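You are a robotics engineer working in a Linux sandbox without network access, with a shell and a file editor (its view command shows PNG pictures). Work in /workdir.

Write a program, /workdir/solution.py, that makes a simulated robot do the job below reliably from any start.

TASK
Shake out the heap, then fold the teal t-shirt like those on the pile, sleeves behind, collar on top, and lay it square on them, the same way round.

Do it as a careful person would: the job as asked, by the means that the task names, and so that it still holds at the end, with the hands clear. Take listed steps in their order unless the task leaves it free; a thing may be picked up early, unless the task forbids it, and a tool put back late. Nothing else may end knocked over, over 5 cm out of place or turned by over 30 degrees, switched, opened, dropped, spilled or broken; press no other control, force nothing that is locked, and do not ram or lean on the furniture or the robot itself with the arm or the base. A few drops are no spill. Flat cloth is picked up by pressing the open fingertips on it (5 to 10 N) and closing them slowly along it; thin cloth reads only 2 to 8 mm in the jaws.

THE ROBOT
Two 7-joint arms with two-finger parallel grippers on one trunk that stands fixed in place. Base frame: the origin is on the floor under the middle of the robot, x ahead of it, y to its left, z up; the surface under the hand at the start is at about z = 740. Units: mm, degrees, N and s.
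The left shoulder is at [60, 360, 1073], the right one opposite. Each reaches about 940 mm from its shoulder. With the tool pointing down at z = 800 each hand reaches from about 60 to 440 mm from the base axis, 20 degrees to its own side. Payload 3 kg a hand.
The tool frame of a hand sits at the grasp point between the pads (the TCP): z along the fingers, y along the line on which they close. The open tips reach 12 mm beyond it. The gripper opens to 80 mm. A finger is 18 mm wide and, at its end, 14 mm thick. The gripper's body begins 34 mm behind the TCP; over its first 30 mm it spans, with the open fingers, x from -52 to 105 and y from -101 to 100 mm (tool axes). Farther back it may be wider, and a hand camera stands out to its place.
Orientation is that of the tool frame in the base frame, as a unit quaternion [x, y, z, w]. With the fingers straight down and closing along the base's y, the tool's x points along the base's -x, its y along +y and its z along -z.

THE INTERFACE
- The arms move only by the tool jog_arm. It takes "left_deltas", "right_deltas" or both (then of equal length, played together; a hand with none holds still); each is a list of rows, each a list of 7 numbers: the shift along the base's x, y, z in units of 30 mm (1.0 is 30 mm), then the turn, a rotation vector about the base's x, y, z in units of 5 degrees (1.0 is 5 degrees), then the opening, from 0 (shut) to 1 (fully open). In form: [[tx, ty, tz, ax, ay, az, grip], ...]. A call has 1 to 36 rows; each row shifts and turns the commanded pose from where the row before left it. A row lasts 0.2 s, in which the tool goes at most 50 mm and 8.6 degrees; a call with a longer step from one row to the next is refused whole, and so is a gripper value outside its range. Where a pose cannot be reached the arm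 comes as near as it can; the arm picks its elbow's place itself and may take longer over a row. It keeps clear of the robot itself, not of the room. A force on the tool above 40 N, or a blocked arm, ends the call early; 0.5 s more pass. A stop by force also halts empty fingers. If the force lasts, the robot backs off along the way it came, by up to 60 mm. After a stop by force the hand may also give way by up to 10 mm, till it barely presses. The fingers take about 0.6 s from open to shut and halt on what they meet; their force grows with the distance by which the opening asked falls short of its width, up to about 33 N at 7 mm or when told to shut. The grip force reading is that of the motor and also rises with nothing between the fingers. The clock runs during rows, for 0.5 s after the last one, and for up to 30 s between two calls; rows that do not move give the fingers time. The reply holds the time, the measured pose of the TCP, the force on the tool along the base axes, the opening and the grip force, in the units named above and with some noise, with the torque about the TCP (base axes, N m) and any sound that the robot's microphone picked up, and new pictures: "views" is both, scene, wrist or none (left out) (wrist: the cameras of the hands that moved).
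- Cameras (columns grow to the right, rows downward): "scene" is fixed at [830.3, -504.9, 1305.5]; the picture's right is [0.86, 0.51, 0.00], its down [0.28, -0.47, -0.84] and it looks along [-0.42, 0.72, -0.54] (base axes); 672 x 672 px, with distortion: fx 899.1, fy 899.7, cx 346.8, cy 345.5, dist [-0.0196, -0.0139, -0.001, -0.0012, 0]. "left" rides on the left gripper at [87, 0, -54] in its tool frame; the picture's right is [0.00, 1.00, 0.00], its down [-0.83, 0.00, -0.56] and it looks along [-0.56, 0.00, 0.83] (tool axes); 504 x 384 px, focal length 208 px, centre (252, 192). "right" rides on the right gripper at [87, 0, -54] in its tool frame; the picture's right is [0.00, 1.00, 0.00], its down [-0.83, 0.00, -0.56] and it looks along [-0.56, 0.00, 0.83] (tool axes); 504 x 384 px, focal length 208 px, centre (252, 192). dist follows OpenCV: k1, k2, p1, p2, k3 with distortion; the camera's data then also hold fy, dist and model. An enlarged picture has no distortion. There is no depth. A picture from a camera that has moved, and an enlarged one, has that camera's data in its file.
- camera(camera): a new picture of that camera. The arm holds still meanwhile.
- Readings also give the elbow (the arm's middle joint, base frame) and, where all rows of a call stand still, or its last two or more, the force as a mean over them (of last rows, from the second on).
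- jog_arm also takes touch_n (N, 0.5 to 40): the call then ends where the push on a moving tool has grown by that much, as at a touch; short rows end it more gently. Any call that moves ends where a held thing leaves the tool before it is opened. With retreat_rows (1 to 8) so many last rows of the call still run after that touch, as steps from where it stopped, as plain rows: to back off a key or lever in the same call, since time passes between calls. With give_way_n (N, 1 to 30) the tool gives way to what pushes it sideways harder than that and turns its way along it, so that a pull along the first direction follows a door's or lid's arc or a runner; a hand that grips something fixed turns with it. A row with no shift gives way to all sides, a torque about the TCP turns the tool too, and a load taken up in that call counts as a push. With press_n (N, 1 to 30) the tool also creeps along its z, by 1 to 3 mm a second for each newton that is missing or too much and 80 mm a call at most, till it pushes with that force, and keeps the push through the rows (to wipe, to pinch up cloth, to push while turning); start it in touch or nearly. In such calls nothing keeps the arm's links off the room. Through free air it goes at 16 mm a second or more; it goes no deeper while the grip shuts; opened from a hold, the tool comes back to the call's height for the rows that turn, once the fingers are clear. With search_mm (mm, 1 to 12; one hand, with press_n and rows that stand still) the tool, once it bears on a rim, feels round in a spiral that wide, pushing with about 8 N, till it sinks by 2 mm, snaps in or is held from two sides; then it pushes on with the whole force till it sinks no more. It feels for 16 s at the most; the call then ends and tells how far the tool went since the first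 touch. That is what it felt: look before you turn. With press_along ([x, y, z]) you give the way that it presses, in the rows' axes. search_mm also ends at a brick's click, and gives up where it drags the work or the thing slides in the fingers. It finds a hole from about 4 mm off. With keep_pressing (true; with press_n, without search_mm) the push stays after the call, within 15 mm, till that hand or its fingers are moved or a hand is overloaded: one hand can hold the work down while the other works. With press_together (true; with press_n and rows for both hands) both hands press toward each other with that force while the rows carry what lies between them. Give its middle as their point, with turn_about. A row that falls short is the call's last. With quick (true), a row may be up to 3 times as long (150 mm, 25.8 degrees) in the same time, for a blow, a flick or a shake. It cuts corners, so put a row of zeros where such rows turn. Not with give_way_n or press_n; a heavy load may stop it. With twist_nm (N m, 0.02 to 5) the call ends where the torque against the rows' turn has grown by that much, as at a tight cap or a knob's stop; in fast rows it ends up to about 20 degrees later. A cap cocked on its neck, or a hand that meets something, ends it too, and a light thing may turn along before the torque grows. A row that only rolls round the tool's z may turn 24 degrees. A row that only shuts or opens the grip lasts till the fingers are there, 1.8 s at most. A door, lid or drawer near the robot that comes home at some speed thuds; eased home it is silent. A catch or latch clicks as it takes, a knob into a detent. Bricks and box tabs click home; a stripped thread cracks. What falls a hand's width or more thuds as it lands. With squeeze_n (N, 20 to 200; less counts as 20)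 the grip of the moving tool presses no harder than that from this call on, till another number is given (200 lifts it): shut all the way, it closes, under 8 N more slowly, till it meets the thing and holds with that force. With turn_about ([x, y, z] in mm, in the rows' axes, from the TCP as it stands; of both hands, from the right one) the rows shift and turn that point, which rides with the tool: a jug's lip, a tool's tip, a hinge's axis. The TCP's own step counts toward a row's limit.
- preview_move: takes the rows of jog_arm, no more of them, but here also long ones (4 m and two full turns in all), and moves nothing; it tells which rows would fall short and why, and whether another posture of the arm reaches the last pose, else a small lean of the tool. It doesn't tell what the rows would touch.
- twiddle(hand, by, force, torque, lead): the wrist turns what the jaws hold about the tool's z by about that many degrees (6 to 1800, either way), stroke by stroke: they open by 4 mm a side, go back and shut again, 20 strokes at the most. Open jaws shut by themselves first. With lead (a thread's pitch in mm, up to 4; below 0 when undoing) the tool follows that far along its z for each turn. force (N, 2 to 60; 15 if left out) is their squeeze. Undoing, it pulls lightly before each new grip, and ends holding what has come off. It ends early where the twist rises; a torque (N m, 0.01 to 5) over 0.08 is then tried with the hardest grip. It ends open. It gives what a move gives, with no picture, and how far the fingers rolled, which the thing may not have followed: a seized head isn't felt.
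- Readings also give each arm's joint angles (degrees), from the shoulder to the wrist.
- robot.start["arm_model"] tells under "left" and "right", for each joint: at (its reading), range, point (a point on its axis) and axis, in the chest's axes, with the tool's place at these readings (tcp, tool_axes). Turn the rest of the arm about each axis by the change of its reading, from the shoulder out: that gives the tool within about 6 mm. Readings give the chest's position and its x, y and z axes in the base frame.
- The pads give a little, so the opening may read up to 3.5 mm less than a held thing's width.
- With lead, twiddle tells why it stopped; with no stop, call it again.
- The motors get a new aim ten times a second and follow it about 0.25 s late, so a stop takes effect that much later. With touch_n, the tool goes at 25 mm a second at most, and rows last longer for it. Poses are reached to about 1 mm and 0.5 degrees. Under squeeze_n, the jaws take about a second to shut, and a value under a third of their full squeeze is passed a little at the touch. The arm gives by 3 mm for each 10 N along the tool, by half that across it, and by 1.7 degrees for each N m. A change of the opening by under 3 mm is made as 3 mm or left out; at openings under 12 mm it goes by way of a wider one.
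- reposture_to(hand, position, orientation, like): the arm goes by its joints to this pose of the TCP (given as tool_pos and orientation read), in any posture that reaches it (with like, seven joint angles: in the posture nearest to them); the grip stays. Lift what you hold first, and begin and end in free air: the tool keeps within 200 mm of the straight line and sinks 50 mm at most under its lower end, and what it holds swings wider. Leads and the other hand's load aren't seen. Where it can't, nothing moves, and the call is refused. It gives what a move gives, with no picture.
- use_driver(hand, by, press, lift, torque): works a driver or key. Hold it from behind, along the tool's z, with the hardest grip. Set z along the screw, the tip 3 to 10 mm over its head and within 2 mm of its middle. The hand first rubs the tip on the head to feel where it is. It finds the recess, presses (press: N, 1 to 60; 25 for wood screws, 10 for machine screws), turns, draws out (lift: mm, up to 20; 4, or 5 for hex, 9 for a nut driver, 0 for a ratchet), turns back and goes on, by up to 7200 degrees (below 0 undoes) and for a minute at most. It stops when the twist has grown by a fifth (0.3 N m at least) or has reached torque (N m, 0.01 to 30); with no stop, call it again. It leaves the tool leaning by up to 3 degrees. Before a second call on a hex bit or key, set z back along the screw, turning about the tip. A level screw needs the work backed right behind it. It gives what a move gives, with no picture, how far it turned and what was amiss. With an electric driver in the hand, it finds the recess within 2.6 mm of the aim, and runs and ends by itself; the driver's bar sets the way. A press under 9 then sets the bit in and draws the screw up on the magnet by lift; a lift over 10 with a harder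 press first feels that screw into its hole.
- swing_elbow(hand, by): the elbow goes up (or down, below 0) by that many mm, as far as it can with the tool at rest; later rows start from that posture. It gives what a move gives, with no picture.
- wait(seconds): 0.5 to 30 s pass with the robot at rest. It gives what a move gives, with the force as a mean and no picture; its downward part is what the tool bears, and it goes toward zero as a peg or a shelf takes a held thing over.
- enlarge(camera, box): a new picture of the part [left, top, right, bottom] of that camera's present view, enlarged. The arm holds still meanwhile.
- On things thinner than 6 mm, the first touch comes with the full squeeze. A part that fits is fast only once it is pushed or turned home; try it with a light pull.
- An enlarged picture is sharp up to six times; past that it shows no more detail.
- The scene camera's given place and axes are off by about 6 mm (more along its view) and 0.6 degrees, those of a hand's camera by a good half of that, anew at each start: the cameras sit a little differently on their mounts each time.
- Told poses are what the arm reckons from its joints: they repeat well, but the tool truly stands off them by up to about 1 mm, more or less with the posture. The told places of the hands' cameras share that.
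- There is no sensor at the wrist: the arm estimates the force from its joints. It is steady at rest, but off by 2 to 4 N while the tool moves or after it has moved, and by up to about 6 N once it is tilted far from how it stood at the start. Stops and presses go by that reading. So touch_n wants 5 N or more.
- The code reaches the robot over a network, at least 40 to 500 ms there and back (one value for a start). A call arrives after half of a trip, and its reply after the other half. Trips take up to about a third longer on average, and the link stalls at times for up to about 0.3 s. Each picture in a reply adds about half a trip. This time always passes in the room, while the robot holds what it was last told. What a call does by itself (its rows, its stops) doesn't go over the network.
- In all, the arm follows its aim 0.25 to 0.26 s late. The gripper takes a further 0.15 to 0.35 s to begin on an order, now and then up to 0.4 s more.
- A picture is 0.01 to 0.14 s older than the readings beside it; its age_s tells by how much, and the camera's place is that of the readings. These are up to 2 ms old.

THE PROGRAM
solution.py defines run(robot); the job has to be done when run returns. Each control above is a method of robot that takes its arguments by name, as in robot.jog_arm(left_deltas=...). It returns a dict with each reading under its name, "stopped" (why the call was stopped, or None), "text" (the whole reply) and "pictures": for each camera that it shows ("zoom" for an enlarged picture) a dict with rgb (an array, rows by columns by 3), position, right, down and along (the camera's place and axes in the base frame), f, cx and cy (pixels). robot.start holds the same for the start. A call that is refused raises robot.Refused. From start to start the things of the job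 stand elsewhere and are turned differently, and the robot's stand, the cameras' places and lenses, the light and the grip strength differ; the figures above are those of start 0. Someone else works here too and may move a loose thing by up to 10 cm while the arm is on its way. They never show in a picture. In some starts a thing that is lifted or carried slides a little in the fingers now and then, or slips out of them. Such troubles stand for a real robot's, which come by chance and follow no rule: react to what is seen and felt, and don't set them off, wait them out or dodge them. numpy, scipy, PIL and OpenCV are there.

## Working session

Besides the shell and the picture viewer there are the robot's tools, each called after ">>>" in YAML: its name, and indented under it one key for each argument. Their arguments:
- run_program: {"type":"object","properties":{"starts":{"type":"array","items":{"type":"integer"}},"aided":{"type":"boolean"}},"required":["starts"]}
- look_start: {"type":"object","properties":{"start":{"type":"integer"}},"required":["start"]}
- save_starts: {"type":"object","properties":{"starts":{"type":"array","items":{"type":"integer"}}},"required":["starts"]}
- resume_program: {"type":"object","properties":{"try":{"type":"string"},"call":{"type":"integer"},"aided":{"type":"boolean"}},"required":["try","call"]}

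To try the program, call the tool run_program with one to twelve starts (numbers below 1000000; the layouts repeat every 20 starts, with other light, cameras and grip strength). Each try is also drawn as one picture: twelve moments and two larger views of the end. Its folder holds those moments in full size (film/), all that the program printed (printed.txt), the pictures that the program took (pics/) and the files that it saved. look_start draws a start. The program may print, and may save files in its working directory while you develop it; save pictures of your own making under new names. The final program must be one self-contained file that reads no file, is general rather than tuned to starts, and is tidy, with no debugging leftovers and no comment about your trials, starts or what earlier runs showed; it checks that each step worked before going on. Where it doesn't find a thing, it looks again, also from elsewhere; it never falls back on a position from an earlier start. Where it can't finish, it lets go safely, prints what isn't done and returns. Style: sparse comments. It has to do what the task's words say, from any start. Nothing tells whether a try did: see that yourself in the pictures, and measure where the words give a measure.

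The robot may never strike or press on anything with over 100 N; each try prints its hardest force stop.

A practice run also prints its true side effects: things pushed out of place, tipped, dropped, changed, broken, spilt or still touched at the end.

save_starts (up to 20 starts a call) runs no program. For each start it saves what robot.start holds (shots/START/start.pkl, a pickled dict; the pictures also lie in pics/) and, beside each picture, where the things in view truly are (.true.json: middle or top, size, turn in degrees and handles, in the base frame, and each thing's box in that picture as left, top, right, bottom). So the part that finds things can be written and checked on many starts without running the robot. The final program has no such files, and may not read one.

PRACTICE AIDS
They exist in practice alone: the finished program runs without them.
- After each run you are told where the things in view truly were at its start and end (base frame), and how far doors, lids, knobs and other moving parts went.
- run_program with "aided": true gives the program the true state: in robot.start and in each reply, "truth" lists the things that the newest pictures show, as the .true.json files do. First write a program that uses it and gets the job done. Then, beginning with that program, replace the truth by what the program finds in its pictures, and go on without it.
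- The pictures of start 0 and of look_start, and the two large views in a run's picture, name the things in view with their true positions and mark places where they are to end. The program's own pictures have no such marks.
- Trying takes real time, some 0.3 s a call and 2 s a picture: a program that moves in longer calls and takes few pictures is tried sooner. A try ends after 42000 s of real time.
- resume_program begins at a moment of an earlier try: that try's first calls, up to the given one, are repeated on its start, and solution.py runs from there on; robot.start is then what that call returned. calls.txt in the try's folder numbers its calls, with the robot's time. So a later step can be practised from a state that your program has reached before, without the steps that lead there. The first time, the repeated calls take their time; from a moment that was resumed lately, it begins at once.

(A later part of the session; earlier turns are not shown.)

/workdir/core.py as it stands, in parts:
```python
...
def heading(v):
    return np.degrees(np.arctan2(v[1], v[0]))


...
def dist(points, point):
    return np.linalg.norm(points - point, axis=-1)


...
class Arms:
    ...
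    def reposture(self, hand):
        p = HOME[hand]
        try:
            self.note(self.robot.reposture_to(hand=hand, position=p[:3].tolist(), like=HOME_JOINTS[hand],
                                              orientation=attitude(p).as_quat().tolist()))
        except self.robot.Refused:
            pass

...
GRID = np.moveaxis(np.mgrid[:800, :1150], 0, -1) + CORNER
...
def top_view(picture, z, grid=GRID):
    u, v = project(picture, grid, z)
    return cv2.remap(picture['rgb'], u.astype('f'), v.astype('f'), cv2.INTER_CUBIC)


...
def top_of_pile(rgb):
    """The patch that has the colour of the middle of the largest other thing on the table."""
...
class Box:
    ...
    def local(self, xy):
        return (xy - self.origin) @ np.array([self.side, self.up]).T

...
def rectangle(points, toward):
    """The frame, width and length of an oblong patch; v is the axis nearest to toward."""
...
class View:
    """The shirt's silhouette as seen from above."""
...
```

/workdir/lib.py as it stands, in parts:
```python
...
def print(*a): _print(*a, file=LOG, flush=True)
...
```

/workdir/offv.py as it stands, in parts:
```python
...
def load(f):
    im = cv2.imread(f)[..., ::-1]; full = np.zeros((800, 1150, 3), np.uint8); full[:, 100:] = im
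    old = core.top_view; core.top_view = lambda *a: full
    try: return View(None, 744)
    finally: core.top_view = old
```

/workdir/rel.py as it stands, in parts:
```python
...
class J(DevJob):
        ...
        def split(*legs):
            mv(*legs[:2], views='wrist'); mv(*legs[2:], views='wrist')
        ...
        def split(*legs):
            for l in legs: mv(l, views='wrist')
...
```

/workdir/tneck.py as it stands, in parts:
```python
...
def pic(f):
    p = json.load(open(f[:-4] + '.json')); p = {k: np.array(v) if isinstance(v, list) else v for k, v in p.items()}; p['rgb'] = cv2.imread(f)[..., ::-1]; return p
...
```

>>> run_program:
  starts: [120,121,122,123,124,125,126,127,128,129,130,131]

```text
start 120: the program ran to its end; ended at 350 s after 137 calls; force stops 0; side effects: none; picture: runs/040_start120/film.png
truly, at the start (base frame, mm): teal t-shirt middle [487.0, -159.0, 772.0], its own corners (two of the hem, then the upper outer ends) [[566.0, -155.0, 741.0], [494.0, -163.0, 741.0], [438.0, -61.0, 741.0], [542.0, -236.0, 741.0]], the middle of its top edge [403.0, -137.0, 745.0], 20% lying open; folded orange t-shirt middle [461.0, -568.0, 779.0], turned -74.0 degrees; folded yellow t-shirt middle [465.0, -560.0, 758.0], turned -76.0 degrees
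truly, at the end (base frame, mm): teal t-shirt middle [465.0, -578.0, 804.0], its own corners (two of the hem, then the upper outer ends) [[554.0, -523.0, 795.0], [547.0, -622.0, 798.0], [489.0, -638.0, 798.0], [508.0, -504.0, 802.0]], the middle of its top edge [583.0, -552.0, 791.0], 29% lying open
The shirt lies folded on the pile.

start 121: the program ran to its end; ended at 339 s after 139 calls; force stops 0; side effects: none; picture: runs/040_start121/film.png
truly, at the start (base frame, mm): teal t-shirt middle [487.0, -159.0, 772.0], its own corners (two of the hem, then the upper outer ends) [[566.0, -154.0, 741.0], [494.0, -163.0, 741.0], [438.0, -61.0, 741.0], [542.0, -236.0, 741.0]], the middle of its top edge [403.0, -137.0, 745.0], 20% lying open
truly, at the end (base frame, mm): teal t-shirt middle [449.0, -564.0, 804.0], its own corners (two of the hem, then the upper outer ends) [[532.0, -501.0, 795.0], [525.0, -589.0, 795.0], [497.0, -626.0, 803.0], [454.0, -497.0, 805.0]], the middle of its top edge [570.0, -542.0, 791.0], 29% lying open
The shirt lies folded on the pile.

start 122: the program ran to its end; ended at 345 s after 144 calls; force stops 0; side effects: none; picture: runs/040_start122/film.png
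truly, at the start (base frame, mm): teal t-shirt middle [493.0, -141.0, 772.0], its own corners (two of the hem, then the upper outer ends) [[414.0, -145.0, 741.0], [486.0, -137.0, 741.0], [542.0, -239.0, 741.0], [438.0, -64.0, 741.0]], the middle of its top edge [577.0, -163.0, 745.0], 20% lying open; folded orange t-shirt middle [464.0, -533.0, 779.0], turned -104.0 degrees; folded yellow t-shirt middle [471.0, -528.0, 758.0], turned -107.0 degrees; beige laundry board middle [470.0, -530.0, 744.0], turned -106.0 degrees
truly, at the end (base frame, mm): teal t-shirt middle [442.0, -526.0, 804.0], its own corners (two of the hem, then the upper outer ends) [[545.0, -491.0, 795.0], [498.0, -573.0, 803.0], [451.0, -601.0, 799.0], [465.0, -480.0, 807.0]], the middle of its top edge [561.0, -567.0, 791.0], 30% lying open
The shirt lies folded on the pile.

start 123: the program ran to its end; ended at 342 s after 146 calls; force stops 0; side effects: none; picture: runs/040_start123/film.png
truly, at the start (base frame, mm): teal t-shirt middle [493.0, -141.0, 772.0], its own corners (two of the hem, then the upper outer ends) [[414.0, -145.0, 741.0], [486.0, -137.0, 741.0], [542.0, -239.0, 741.0], [438.0, -64.0, 741.0]], the middle of its top edge [577.0, -163.0, 745.0], 20% lying open; folded orange t-shirt middle [427.0, -494.0, 779.0], turned -93.0 degrees; folded yellow t-shirt middle [433.0, -488.0, 758.0], turned -95.0 degrees; beige laundry board middle [432.0, -490.0, 744.0], turned -94.0 degrees
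truly, at the end (base frame, mm): teal t-shirt middle [420.0, -495.0, 804.0], its own corners (two of the hem, then the upper outer ends) [[515.0, -466.0, 797.0], [482.0, -547.0, 798.0], [426.0, -559.0, 807.0], [457.0, -435.0, 802.0]], the middle of its top edge [539.0, -530.0, 790.0], 29% lying open
The shirt lies folded on the pile.

start 124: the program ran to its end; ended at 294 s after 123 calls; force stops 0; side effects: none; picture: runs/040_start124/film.png
truly, at the start (base frame, mm): teal t-shirt middle [487.0, -159.0, 772.0], its own corners (two of the hem, then the upper outer ends) [[566.0, -155.0, 741.0], [494.0, -163.0, 741.0], [438.0, -61.0, 741.0], [542.0, -236.0, 741.0]], the middle of its top edge [403.0, -137.0, 745.0], 20% lying open; folded orange t-shirt middle [446.0, -606.0, 779.0], turned -105.0 degrees; folded yellow t-shirt middle [453.0, -601.0, 758.0], turned -108.0 degrees; beige laundry board middle [452.0, -602.0, 744.0], turned -107.0 degrees
truly, at the end (base frame, mm): teal t-shirt middle [439.0, -603.0, 802.0], its own corners (two of the hem, then the upper outer ends) [[535.0, -556.0, 796.0], [499.0, -646.0, 805.0], [464.0, -675.0, 802.0], [486.0, -585.0, 801.0]], the middle of its top edge [552.0, -644.0, 787.0], 29% lying open
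The shirt lies folded on the pile.

start 125: the program ran to its end; ended at 504 s after 206 calls; force stops 0; side effects: none; picture: runs/040_start125/film.png
truly, at the start (base frame, mm): teal t-shirt middle [493.0, -141.0, 772.0], its own corners (two of the hem, then the upper outer ends) [[414.0, -145.0, 741.0], [486.0, -137.0, 741.0], [542.0, -239.0, 741.0], [438.0, -64.0, 741.0]], the middle of its top edge [577.0, -163.0, 745.0], 20% lying open; folded orange t-shirt middle [467.0, -446.0, 779.0], turned -95.0 degrees; folded yellow t-shirt middle [474.0, -440.0, 758.0], turned -97.0 degrees; beige laundry board middle [473.0, -442.0, 744.0], turned -96.0 degrees
truly, at the end (base frame, mm): teal t-shirt middle [462.0, -453.0, 804.0], its own corners (two of the hem, then the upper outer ends) [[565.0, -408.0, 798.0], [541.0, -514.0, 806.0], [480.0, -527.0, 799.0], [513.0, -393.0, 799.0]], the middle of its top edge [579.0, -463.0, 791.0], 29% lying open
Letting go to look again: move stopped: stopped in row 5 (left hand): the held thing left the tool; the commanded pose is now the measured one.
Letting go to look again: move stopped: stopped in row 4 (right hand): the held thing left the tool; the commanded pose is now the measured one.
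The shirt lies folded on the pile.

start 126: the program ran to its end; ended at 390 s after 136 calls; force stops 0; side effects: none; picture: runs/040_start126/film.png
truly, at the start (base frame, mm): teal t-shirt middle [493.0, -141.0, 772.0], its own corners (two of the hem, then the upper outer ends) [[414.0, -145.0, 741.0], [486.0, -137.0, 741.0], [542.0, -239.0, 741.0], [438.0, -64.0, 741.0]], the middle of its top edge [577.0, -163.0, 745.0], 20% lying open; mixer tap leaflet middle [994.0, 430.0, 873.0], turned -90.0 degrees
truly, at the end (base frame, mm): teal t-shirt middle [459.0, -573.0, 803.0], its own corners (two of the hem, then the upper outer ends) [[531.0, -542.0, 794.0], [530.0, -602.0, 801.0], [491.0, -611.0, 800.0], [477.0, -517.0, 801.0]], the middle of its top edge [586.0, -569.0, 786.0], 29% lying open
The shirt lies folded on the pile.

start 127: the program ran to its end; ended at 871 s after 347 calls; force stops 0; side effects: none; picture: runs/040_start127/film.png
truly, at the start (base frame, mm): teal t-shirt middle [487.0, -159.0, 772.0], its own corners (two of the hem, then the upper outer ends) [[566.0, -154.0, 741.0], [494.0, -163.0, 741.0], [438.0, -61.0, 741.0], [542.0, -236.0, 741.0]], the middle of its top edge [403.0, -137.0, 745.0], 20% lying open; folded orange t-shirt middle [464.0, -486.0, 779.0], turned -113.0 degrees; folded yellow t-shirt middle [471.0, -482.0, 758.0], turned -116.0 degrees; beige laundry board middle [470.0, -483.0, 744.0], turned -114.0 degrees
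truly, at the end (base frame, mm): teal t-shirt middle [445.0, -484.0, 803.0], its own corners (two of the hem, then the upper outer ends) [[534.0, -457.0, 795.0], [517.0, -531.0, 795.0], [485.0, -519.0, 805.0], [486.0, -436.0, 800.0]], the middle of its top edge [565.0, -507.0, 791.0], 29% lying open
Letting go to look again: move stopped: stopped in row 4 (left hand): the held thing left the tool; the commanded pose is now the measured one.
The shirt lies folded on the pile.

start 128: the program ran to its end; ended at 357 s after 139 calls; force stops 0; side effects: none; picture: runs/040_start128/film.png
truly, at the start (base frame, mm): teal t-shirt middle [493.0, -141.0, 772.0], its own corners (two of the hem, then the upper outer ends) [[414.0, -145.0, 741.0], [486.0, -137.0, 741.0], [542.0, -239.0, 741.0], [438.0, -64.0, 741.0]], the middle of its top edge [577.0, -163.0, 745.0], 20% lying open
truly, at the end (base frame, mm): teal t-shirt middle [427.0, -602.0, 804.0], its own corners (two of the hem, then the upper outer ends) [[505.0, -537.0, 794.0], [511.0, -615.0, 796.0], [460.0, -652.0, 811.0], [434.0, -543.0, 805.0]], the middle of its top edge [550.0, -594.0, 791.0], 28% lying open
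The shirt lies folded on the pile.

start 129: the program ran to its end; ended at 348 s after 148 calls; force stops 0; side effects: none; picture: runs/040_start129/film.png
truly, at the start (base frame, mm): teal t-shirt middle [493.0, -141.0, 772.0], its own corners (two of the hem, then the upper outer ends) [[414.0, -145.0, 741.0], [486.0, -137.0, 741.0], [542.0, -239.0, 741.0], [438.0, -64.0, 741.0]], the middle of its top edge [577.0, -163.0, 745.0], 20% lying open; folded orange t-shirt middle [467.0, -484.0, 779.0], turned -101.0 degrees; folded yellow t-shirt middle [474.0, -479.0, 758.0], turned -104.0 degrees; beige laundry board middle [473.0, -480.0, 744.0], turned -103.0 degrees
truly, at the end (base frame, mm): teal t-shirt middle [461.0, -491.0, 801.0], its own corners (two of the hem, then the upper outer ends) [[555.0, -431.0, 795.0], [498.0, -561.0, 794.0], [506.0, -565.0, 791.0], [533.0, -486.0, 790.0]], the middle of its top edge [581.0, -517.0, 770.0], 31% lying open
The shirt lies folded on the pile.

start 130: the program ran to its end; ended at 373 s after 137 calls; force stops 0; side effects: none; picture: runs/040_start130/film.png
truly, at the start (base frame, mm): teal t-shirt middle [493.0, -141.0, 772.0], its own corners (two of the hem, then the upper outer ends) [[414.0, -145.0, 741.0], [486.0, -137.0, 741.0], [542.0, -239.0, 741.0], [438.0, -64.0, 741.0]], the middle of its top edge [577.0, -163.0, 745.0], 20% lying open
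truly, at the end (base frame, mm): teal t-shirt middle [430.0, -581.0, 805.0], its own corners (two of the hem, then the upper outer ends) [[528.0, -536.0, 794.0], [463.0, -647.0, 791.0], [459.0, -637.0, 802.0], [462.0, -509.0, 799.0]], the middle of its top edge [556.0, -591.0, 791.0], 31% lying open
The shirt lies folded on the pile.

start 131: the program ran to its end; ended at 359 s after 147 calls; force stops 0; side effects: none; picture: runs/040_start131/film.png
truly, at the start (base frame, mm): teal t-shirt middle [493.0, -141.0, 772.0], its own corners (two of the hem, then the upper outer ends) [[414.0, -145.0, 741.0], [486.0, -137.0, 741.0], [542.0, -239.0, 741.0], [438.0, -64.0, 741.0]], the middle of its top edge [577.0, -163.0, 745.0], 20% lying open
truly, at the end (base frame, mm): teal t-shirt middle [464.0, -544.0, 804.0], its own corners (two of the hem, then the upper outer ends) [[527.0, -471.0, 796.0], [549.0, -542.0, 803.0], [528.0, -575.0, 799.0], [450.0, -500.0, 812.0]], the middle of its top edge [576.0, -494.0, 791.0], 29% lying open
The shirt lies folded on the pile.
```

```bash
cd /workdir && cat ends.py; echo ------; cat fin.py; echo ------; cat tneck.py | head -40; ls runs/040_start129 runs/040_start129/film; ls runs/040_start129/pics | tail -12; python3 ends.py 040
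```

```text
import sys, glob, cv2, numpy as np, re
run = sys.argv[1]; ims = []
for d in sorted(glob.glob(f'runs/{run}_start*'), key=lambda d: int(d.split('start')[1])):
    z = sorted(glob.glob(d + '/pics/*_zoom.png'))
    im = cv2.imread(z[-1]); s = 400 / max(im.shape[:2]); im = cv2.resize(im, None, fx=s, fy=s, interpolation=cv2.INTER_AREA)
    c = np.zeros((400, 400, 3), np.uint8); c[:im.shape[0], :im.shape[1]] = im; cv2.putText(c, d.split('start')[1], (4, 20), 0, .7, (0, 0, 255), 2); ims.append(c)
while len(ims) % 4: ims.append(ims[0] * 0)
cv2.imwrite('pics/m.png', np.vstack([np.hstack(ims[i:i + 4]) for i in range(0, len(ims), 4)]))
------
import sys, glob, re, core
from tv import *
run=sys.argv[1]; starts=sys.argv[2].split(','); sc=float(sys.argv[3]); rows=[[],[],[],[]]
for s in starts:
    d=f'runs/{run}_start{s}/'; L=open(d+'log.txt').read(); fs=sorted(glob.glob(d+'top*.png'))
    k=int(re.findall(r'== top(\d+) area \d+ off',L)[-1]); k0=int(re.findall(r'== top(\d+) .*spread',L)[-1])
    for r,f,h,w in ((1,fs[k0+2],460,135),(2,fs[k-1],260,135),(3,fs[k],270,135)):
        im=cv2.imread(f); m=core.largest(core.teal(im[...,::-1])); x,y=np.argwhere(m).mean(0).astype(int)+(200,-800)
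        rows[r].append(tv(f,(x-h//2,x+h//2,y-w,y+w),sc,s))
    rows[0].append(cv2.resize(tv(fs[k0],(260,760,-380,160),sc,s),(rows[1][-1].shape[1],int(250*sc)),interpolation=cv2.INTER_AREA))
cv2.imwrite('pics/m.png',np.vstack([np.hstack(r) for r in rows]))
------
import sys, glob, json, cv2, numpy as np
from core import *
def pic(f):
    p = json.load(open(f[:-4] + '.json')); p = {k: np.array(v) if isinstance(v, list) else v for k, v in p.items()}; p['rgb'] = cv2.imread(f)[..., ::-1]; return p
if __name__ == '__main__':
  for d in sorted(glob.glob(f'runs/{sys.argv[1]}_start*')):
    p = pic(sorted(glob.glob(d + '/pics/*_zoom.png'))[-1]); v = View(p, 801); box, w, l = rectangle(v.points, X)
    print(d, '%.2f %.2f' % tuple(neckline(p, 801, box.world((0, s * (l / 2 - 10))), s * box.up) for s in (1, -1)))
runs/040_start129:
calls.txt
film
film.png
pics
printed.txt
solution.py

runs/040_start129/film:
00_0s.png
01_17s.png
02_45s.png
03_63s.png
04_83s.png
05_104s.png
06_139s.png
07_169s.png
08_199s.png
09_238s.png
10_307s.png
11_348s.png
163_left.json
163_left.png
163_right.json
163_right.png
174_right.json
174_right.png
175_zoom.json
175_zoom.png
176_zoom.json
176_zoom.png
182_right.json
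182_right.png
```

View /workdir/pics/m.png

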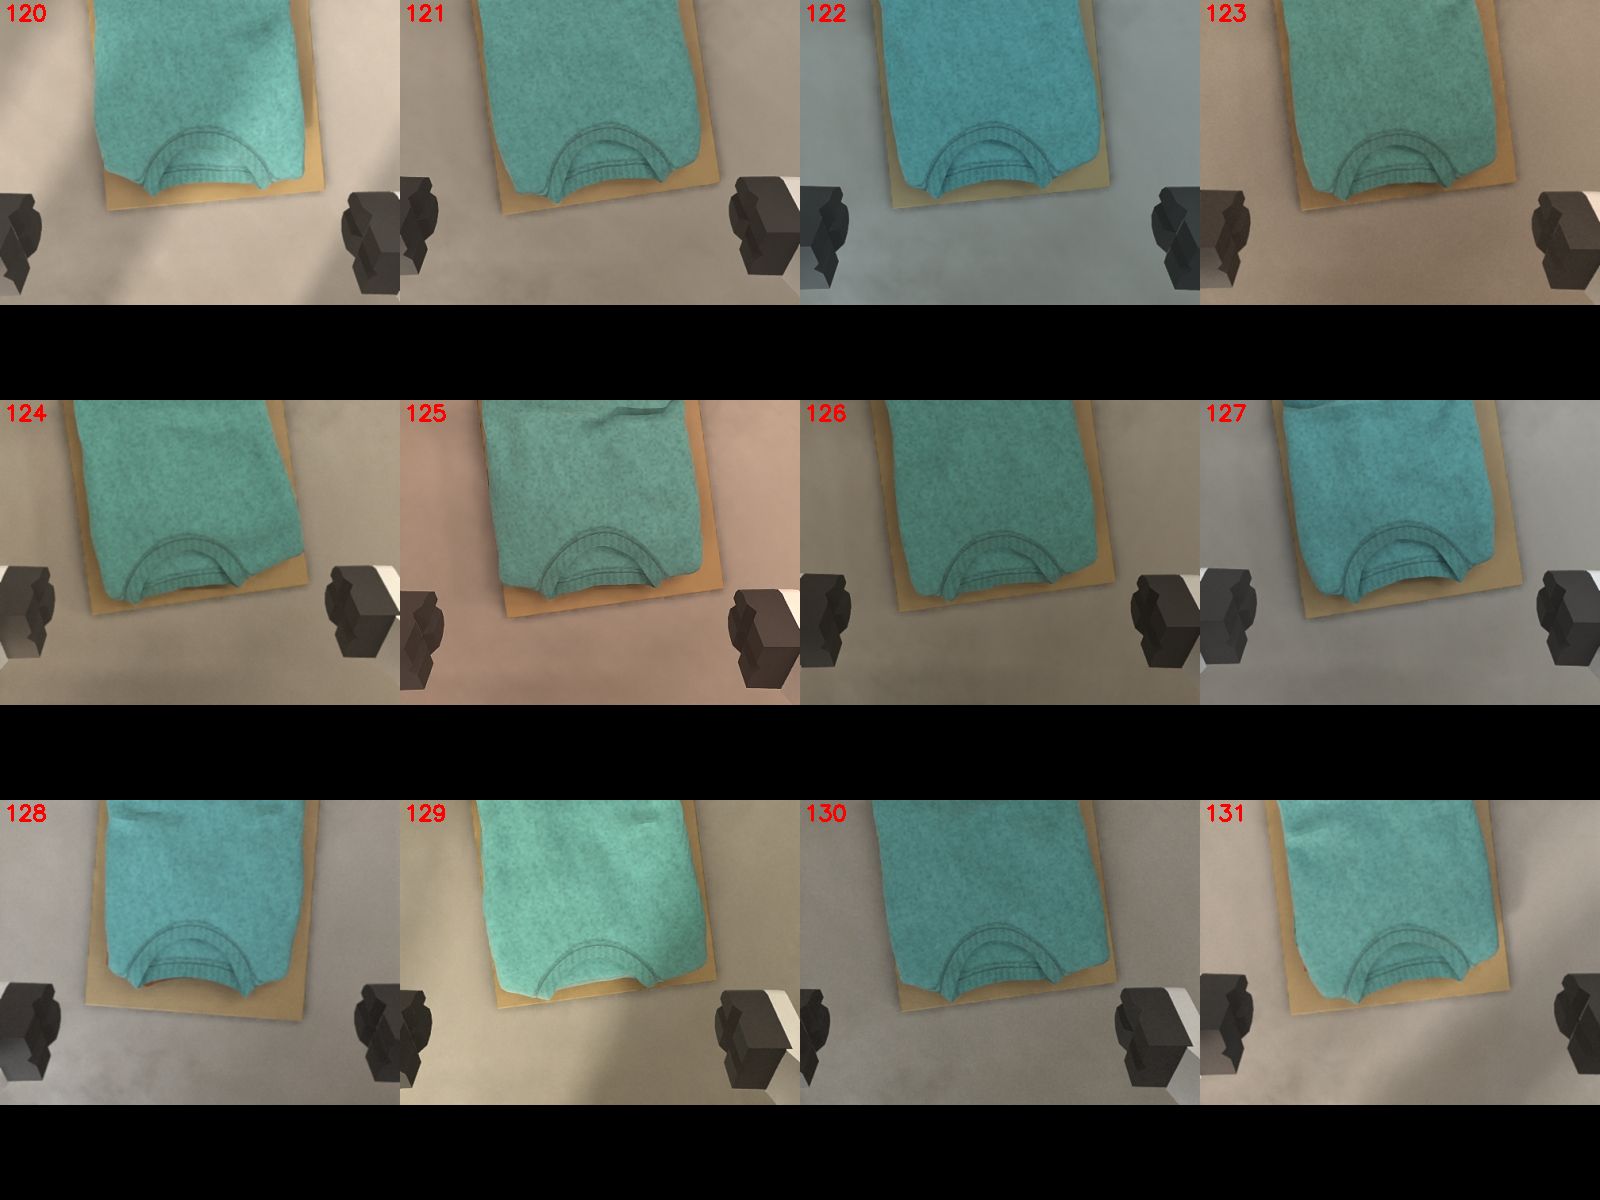

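View /workdir/runs/040_start129/film.png

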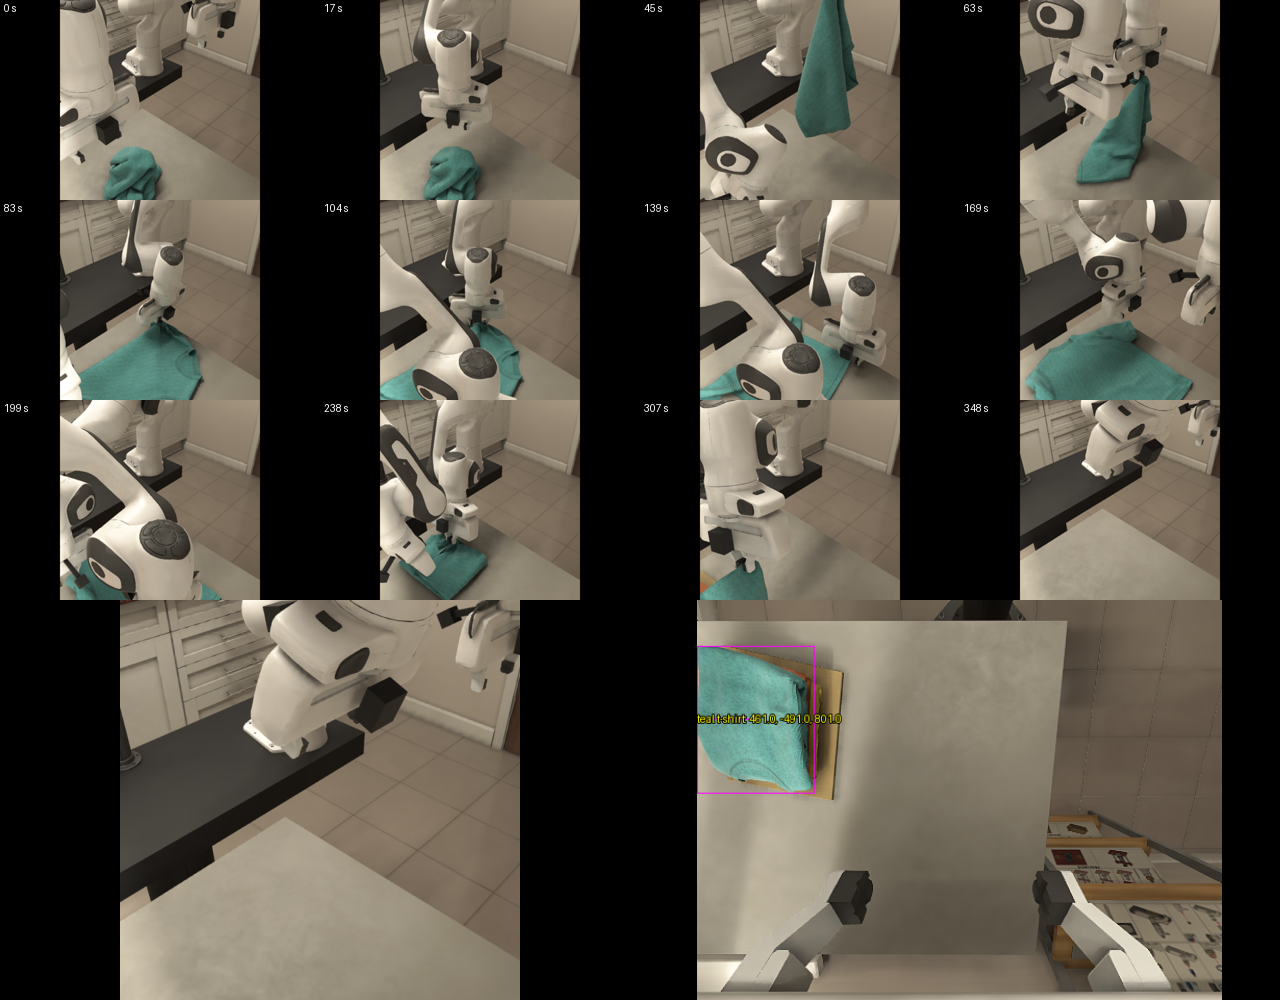

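```bash
cd /workdir && cat > meas.py <<'EOF'
import sys, glob, cv2, numpy as np
from core import *
from tneck import pic
run = sys.argv[1]; ims = []; ims2 = []
for d in sorted(glob.glob(f'runs/{run}_start*'), key=lambda d: int(d.split('start')[1])):
    s = d.split('start')[1]
    zs = sorted(glob.glob(d + '/pics/*_zoom.png'))
    rs = sorted(glob.glob(d + '/pics/*_right.png'))
    p0 = pic(zs[0])
    m0 = top_of_pile(top_view(pic([r for r in rs if r < zs[0]][-1]), 781)); b0, w0, l0 = rectangle(GRID[m0], X)
    p = pic(zs[-2]); v = View(p, 801); box, w, l = rectangle(v.points, X)
    u = box.local(v.points)[:, 0]
    pe = pic(rs[-1]); ve = View(pe, 801); be, we, le = rectangle(ve.points, X)
    print(s, 'pile0 (%.0f,%.0f) %.0f deg %.0fx%.0f' % (*b0.origin, heading(b0.up), w0 + 10, l0 + 14),
          '| teal %.0fx%.0f stick %.0f' % (w, l, np.percentile(np.abs(u), 99.9) - w / 2),
          '| end (%.0f,%.0f) %.0f deg; moved %.0f turned %.0f' % (*be.origin, heading(be.up), dist(be.origin, b0.origin), heading(be.up) - heading(b0.up)))
    a, b = np.mgrid[150:-150:-0.75, -150:150:0.75]
    g = box.origin + b[..., None] * box.side + a[..., None] * box.up
    c = np.ascontiguousarray(top_view(p, 801, g)[..., ::-1])
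    cv2.rectangle(c, (int(200 - 94 / .75), int(200 - 114 / .75)), (int(200 + 94 / .75), int(200 + 114 / .75)), (255, 255, 255), 1)
    cv2.putText(c, s, (4, 20), 0, .7, (0, 0, 255), 2); ims.append(c)
while len(ims) % 4: ims.append(ims[0] * 0)
cv2.imwrite('pics/m.png', np.vstack([np.hstack(ims[i:i + 4]) for i in range(0, len(ims), 4)]))
EOF
python3 meas.py 040
```

```text
120 pile0 (460,-573) 17 deg 190x230 | teal 193x234 stick 2 | end (474,-582) 11 deg; moved 16 turned -6
121 pile0 (449,-559) 9 deg 187x227 | teal 189x234 stick 1 | end (457,-565) 9 deg; moved 10 turned 0
122 pile0 (461,-528) -14 deg 189x230 | teal 194x242 stick 1 | end (453,-521) -14 deg; moved 11 turned -0
123 pile0 (426,-494) -2 deg 187x228 | teal 185x231 stick 1 | end (431,-497) -12 deg; moved 6 turned -10
124 pile0 (441,-602) -14 deg 184x223 | teal 182x224 stick 5 | end (442,-598) -11 deg; moved 4 turned 4
125 pile0 (465,-448) -4 deg 187x228 | teal 191x222 stick 1 | end (468,-457) -2 deg; moved 9 turned 1
126 pile0 (457,-573) 6 deg 184x224 | teal 177x229 stick 2 | end (465,-572) 4 deg; moved 8 turned -2
127 pile0 (457,-483) -22 deg 186x226 | teal 180x232 stick 1 | end (451,-486) -11 deg; moved 6 turned 12
128 pile0 (436,-603) 7 deg 189x229 | teal 186x232 stick 4 | end (435,-601) 7 deg; moved 3 turned 0
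129 pile0 (468,-488) -10 deg 186x227 | teal 194x234 stick 4 | end (468,-493) -11 deg; moved 5 turned -0
130 pile0 (434,-578) -1 deg 187x227 | teal 198x242 stick 3 | end (438,-587) -2 deg; moved 10 turned -0
131 pile0 (447,-545) 24 deg 189x230 | teal 185x232 stick 2 | end (468,-533) 22 deg; moved 24 turned -1
```

View /workdir/pics/m.png

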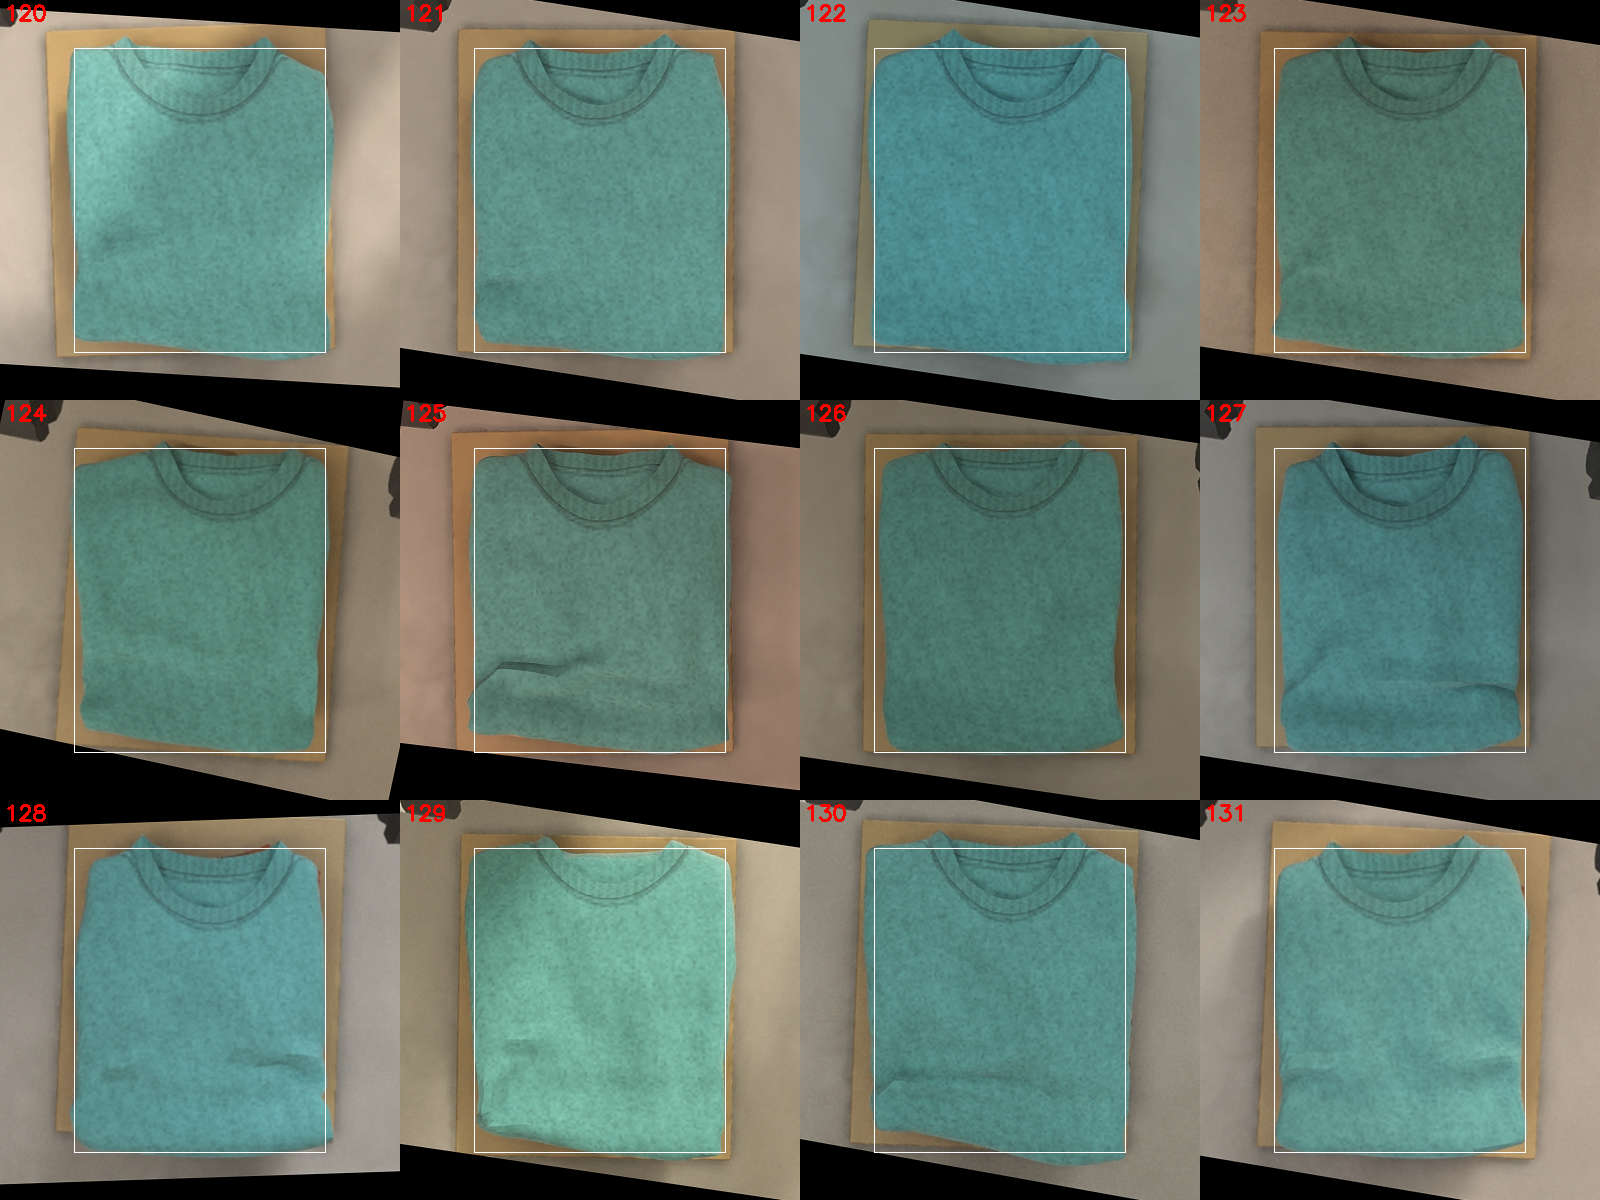

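```bash
cd /workdir && cat > firsts.py <<'EOF'
import sys, glob, cv2, numpy as np
from core import *
from tneck import pic
run = sys.argv[1]; ims = []
for d in sorted(glob.glob(f'runs/{run}_start*'), key=lambda d: int(d.split('start')[1])):
    s = d.split('start')[1]
    zs = sorted(glob.glob(d + '/pics/*_zoom.png')); rs = sorted(glob.glob(d + '/pics/*_right.png'))
    m0 = top_of_pile(top_view(pic([r for r in rs if r < zs[0]][-1]), 781)); b0, w0, l0 = rectangle(GRID[m0], X)
    a, b = np.mgrid[150:-150:-1.5, -150:150:1.5]
    g = b0.origin + a[..., None] * X - b[..., None] * Y
    c = np.hstack([top_view(pic(zs[0]), 781, g), top_view(pic(rs[-1]), 801, g)])[..., ::-1].copy()
    cv2.putText(c, s, (4, 20), 0, .7, (0, 0, 255), 2); ims.append(c)
while len(ims) % 3: ims.append(ims[0] * 0)
cv2.imwrite('pics/m.png', np.vstack([np.hstack(ims[i:i + 3]) for i in range(0, len(ims), 3)]))
EOF
cat > seq.py <<'EOF'
import sys, glob, cv2, numpy as np
from core import *
from tneck import pic
d = sys.argv[1]; ims = []
for f in sorted(glob.glob(d + '/pics/*_zoom.png')):
    p = pic(f)
    if p['position'][2] < 1200: continue
    a, b = np.mgrid[800:220:-2.9, 180:-400:-2.9]
    c = top_view(p, 746, np.dstack([a, b]))[..., ::-1].copy()
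    cv2.putText(c, f.split('/')[-1][:3], (4, 16), 0, .5, (0, 0, 255), 2); ims.append(c)
while len(ims) % 7: ims.append(ims[0] * 0)
cv2.imwrite('pics/m2.png', np.vstack([np.hstack(ims[i:i + 7]) for i in range(0, len(ims), 7)]))
EOF
python3 firsts.py 040; python3 seq.py runs/040_start127; grep -n "left the tool" runs/040_start12[57]/calls.txt | cut -c1-260; head -3 runs/040_start127/calls.txt | cut -c1-260
```

```text
1 2.0 s jog_arm
2 2.1 s camera
3 3.3 s jog_arm
```

View /workdir/pics/m.png

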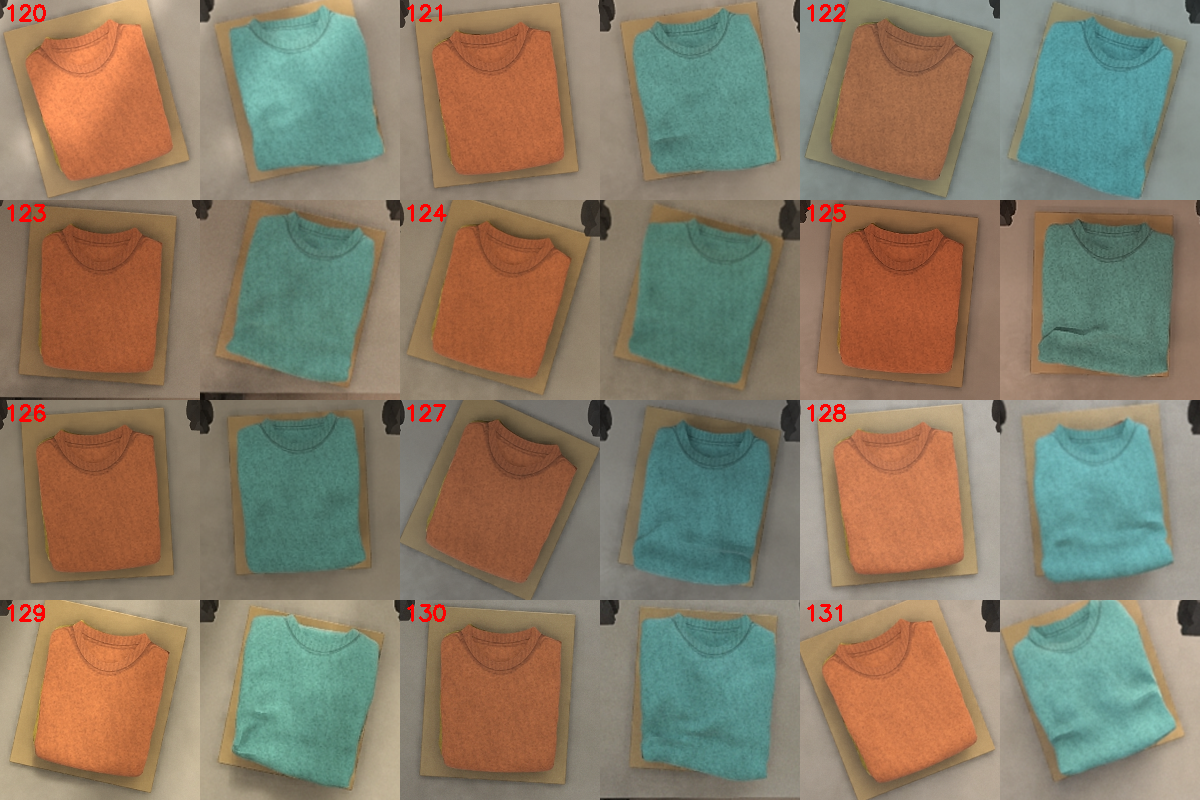

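View /workdir/pics/m2.png

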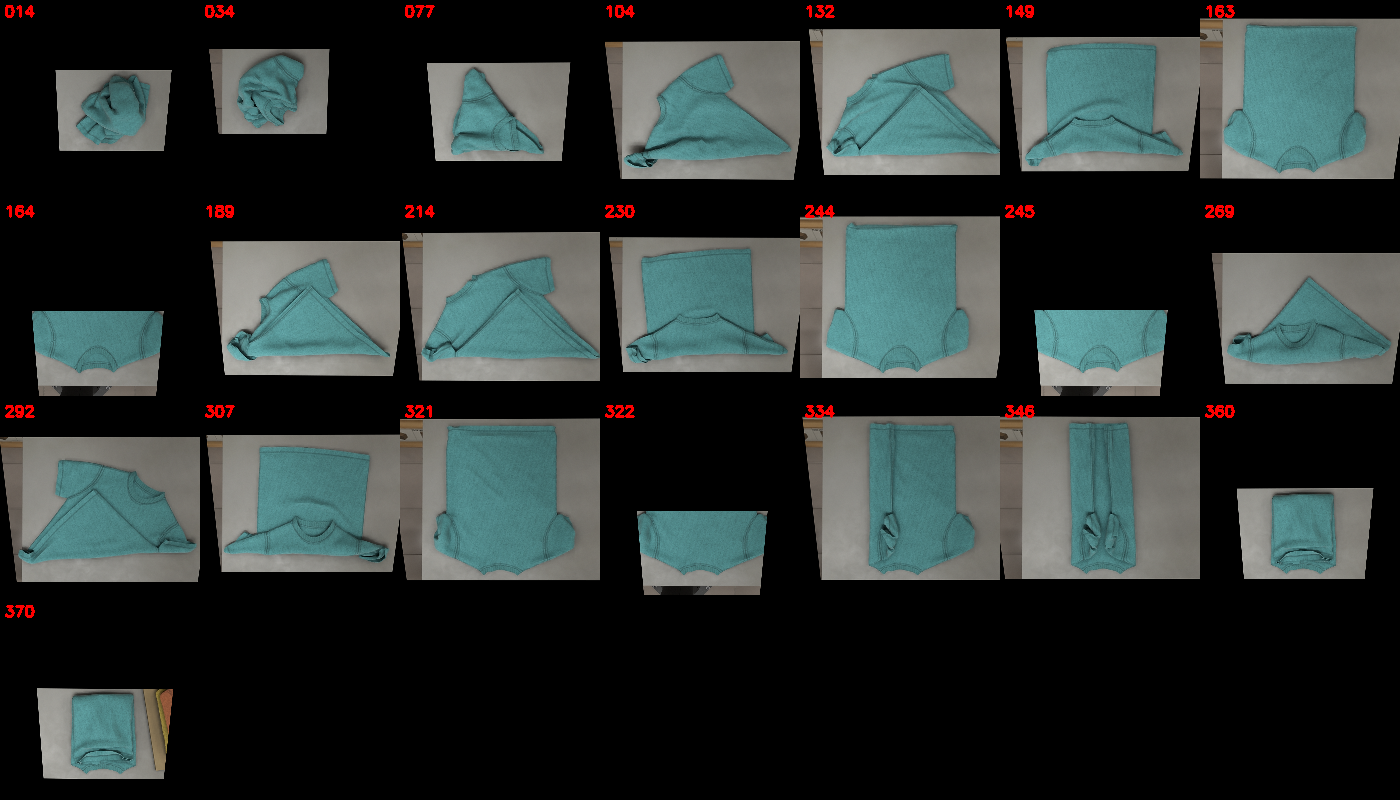

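```bash
cd /workdir && python3 - <<'EOF'
import glob, json
seen=0
for f in sorted(glob.glob('shots/*/pics/*.true.json')):
    t=json.load(open(f))
    L = t if isinstance(t,list) else t.get('things', t)
    for o in (L if isinstance(L,list) else L.values()):
        if 'orange' in json.dumps(o):
            print(f, json.dumps(o)[:300]); seen+=1
    if seen>2: break
EOF
md5sum solution.py
```

```text
shots/11/pics/000_left.true.json {"name": "folded orange t-shirt", "centre": [454.0, -549.0, 779.0], "size": [189.0, 229.0, 21.0], "yaw": -67.0, "tilt": 0, "foot_top_z": [769.0, 789.0]}
shots/11/pics/000_right.true.json {"name": "folded orange t-shirt", "centre": [454.0, -549.0, 779.0], "size": [189.0, 229.0, 21.0], "yaw": -67.0, "tilt": 0, "foot_top_z": [769.0, 789.0], "box": [0, 0, 128, 79]}
shots/11/pics/000_scene.true.json {"name": "folded orange t-shirt", "centre": [454.0, -549.0, 779.0], "size": [189.0, 229.0, 21.0], "yaw": -67.0, "tilt": 0, "foot_top_z": [769.0, 789.0], "box": [526, 313, 661, 374]}
951c165b890637ac1c7bc2ee64a7558f  solution.py
```

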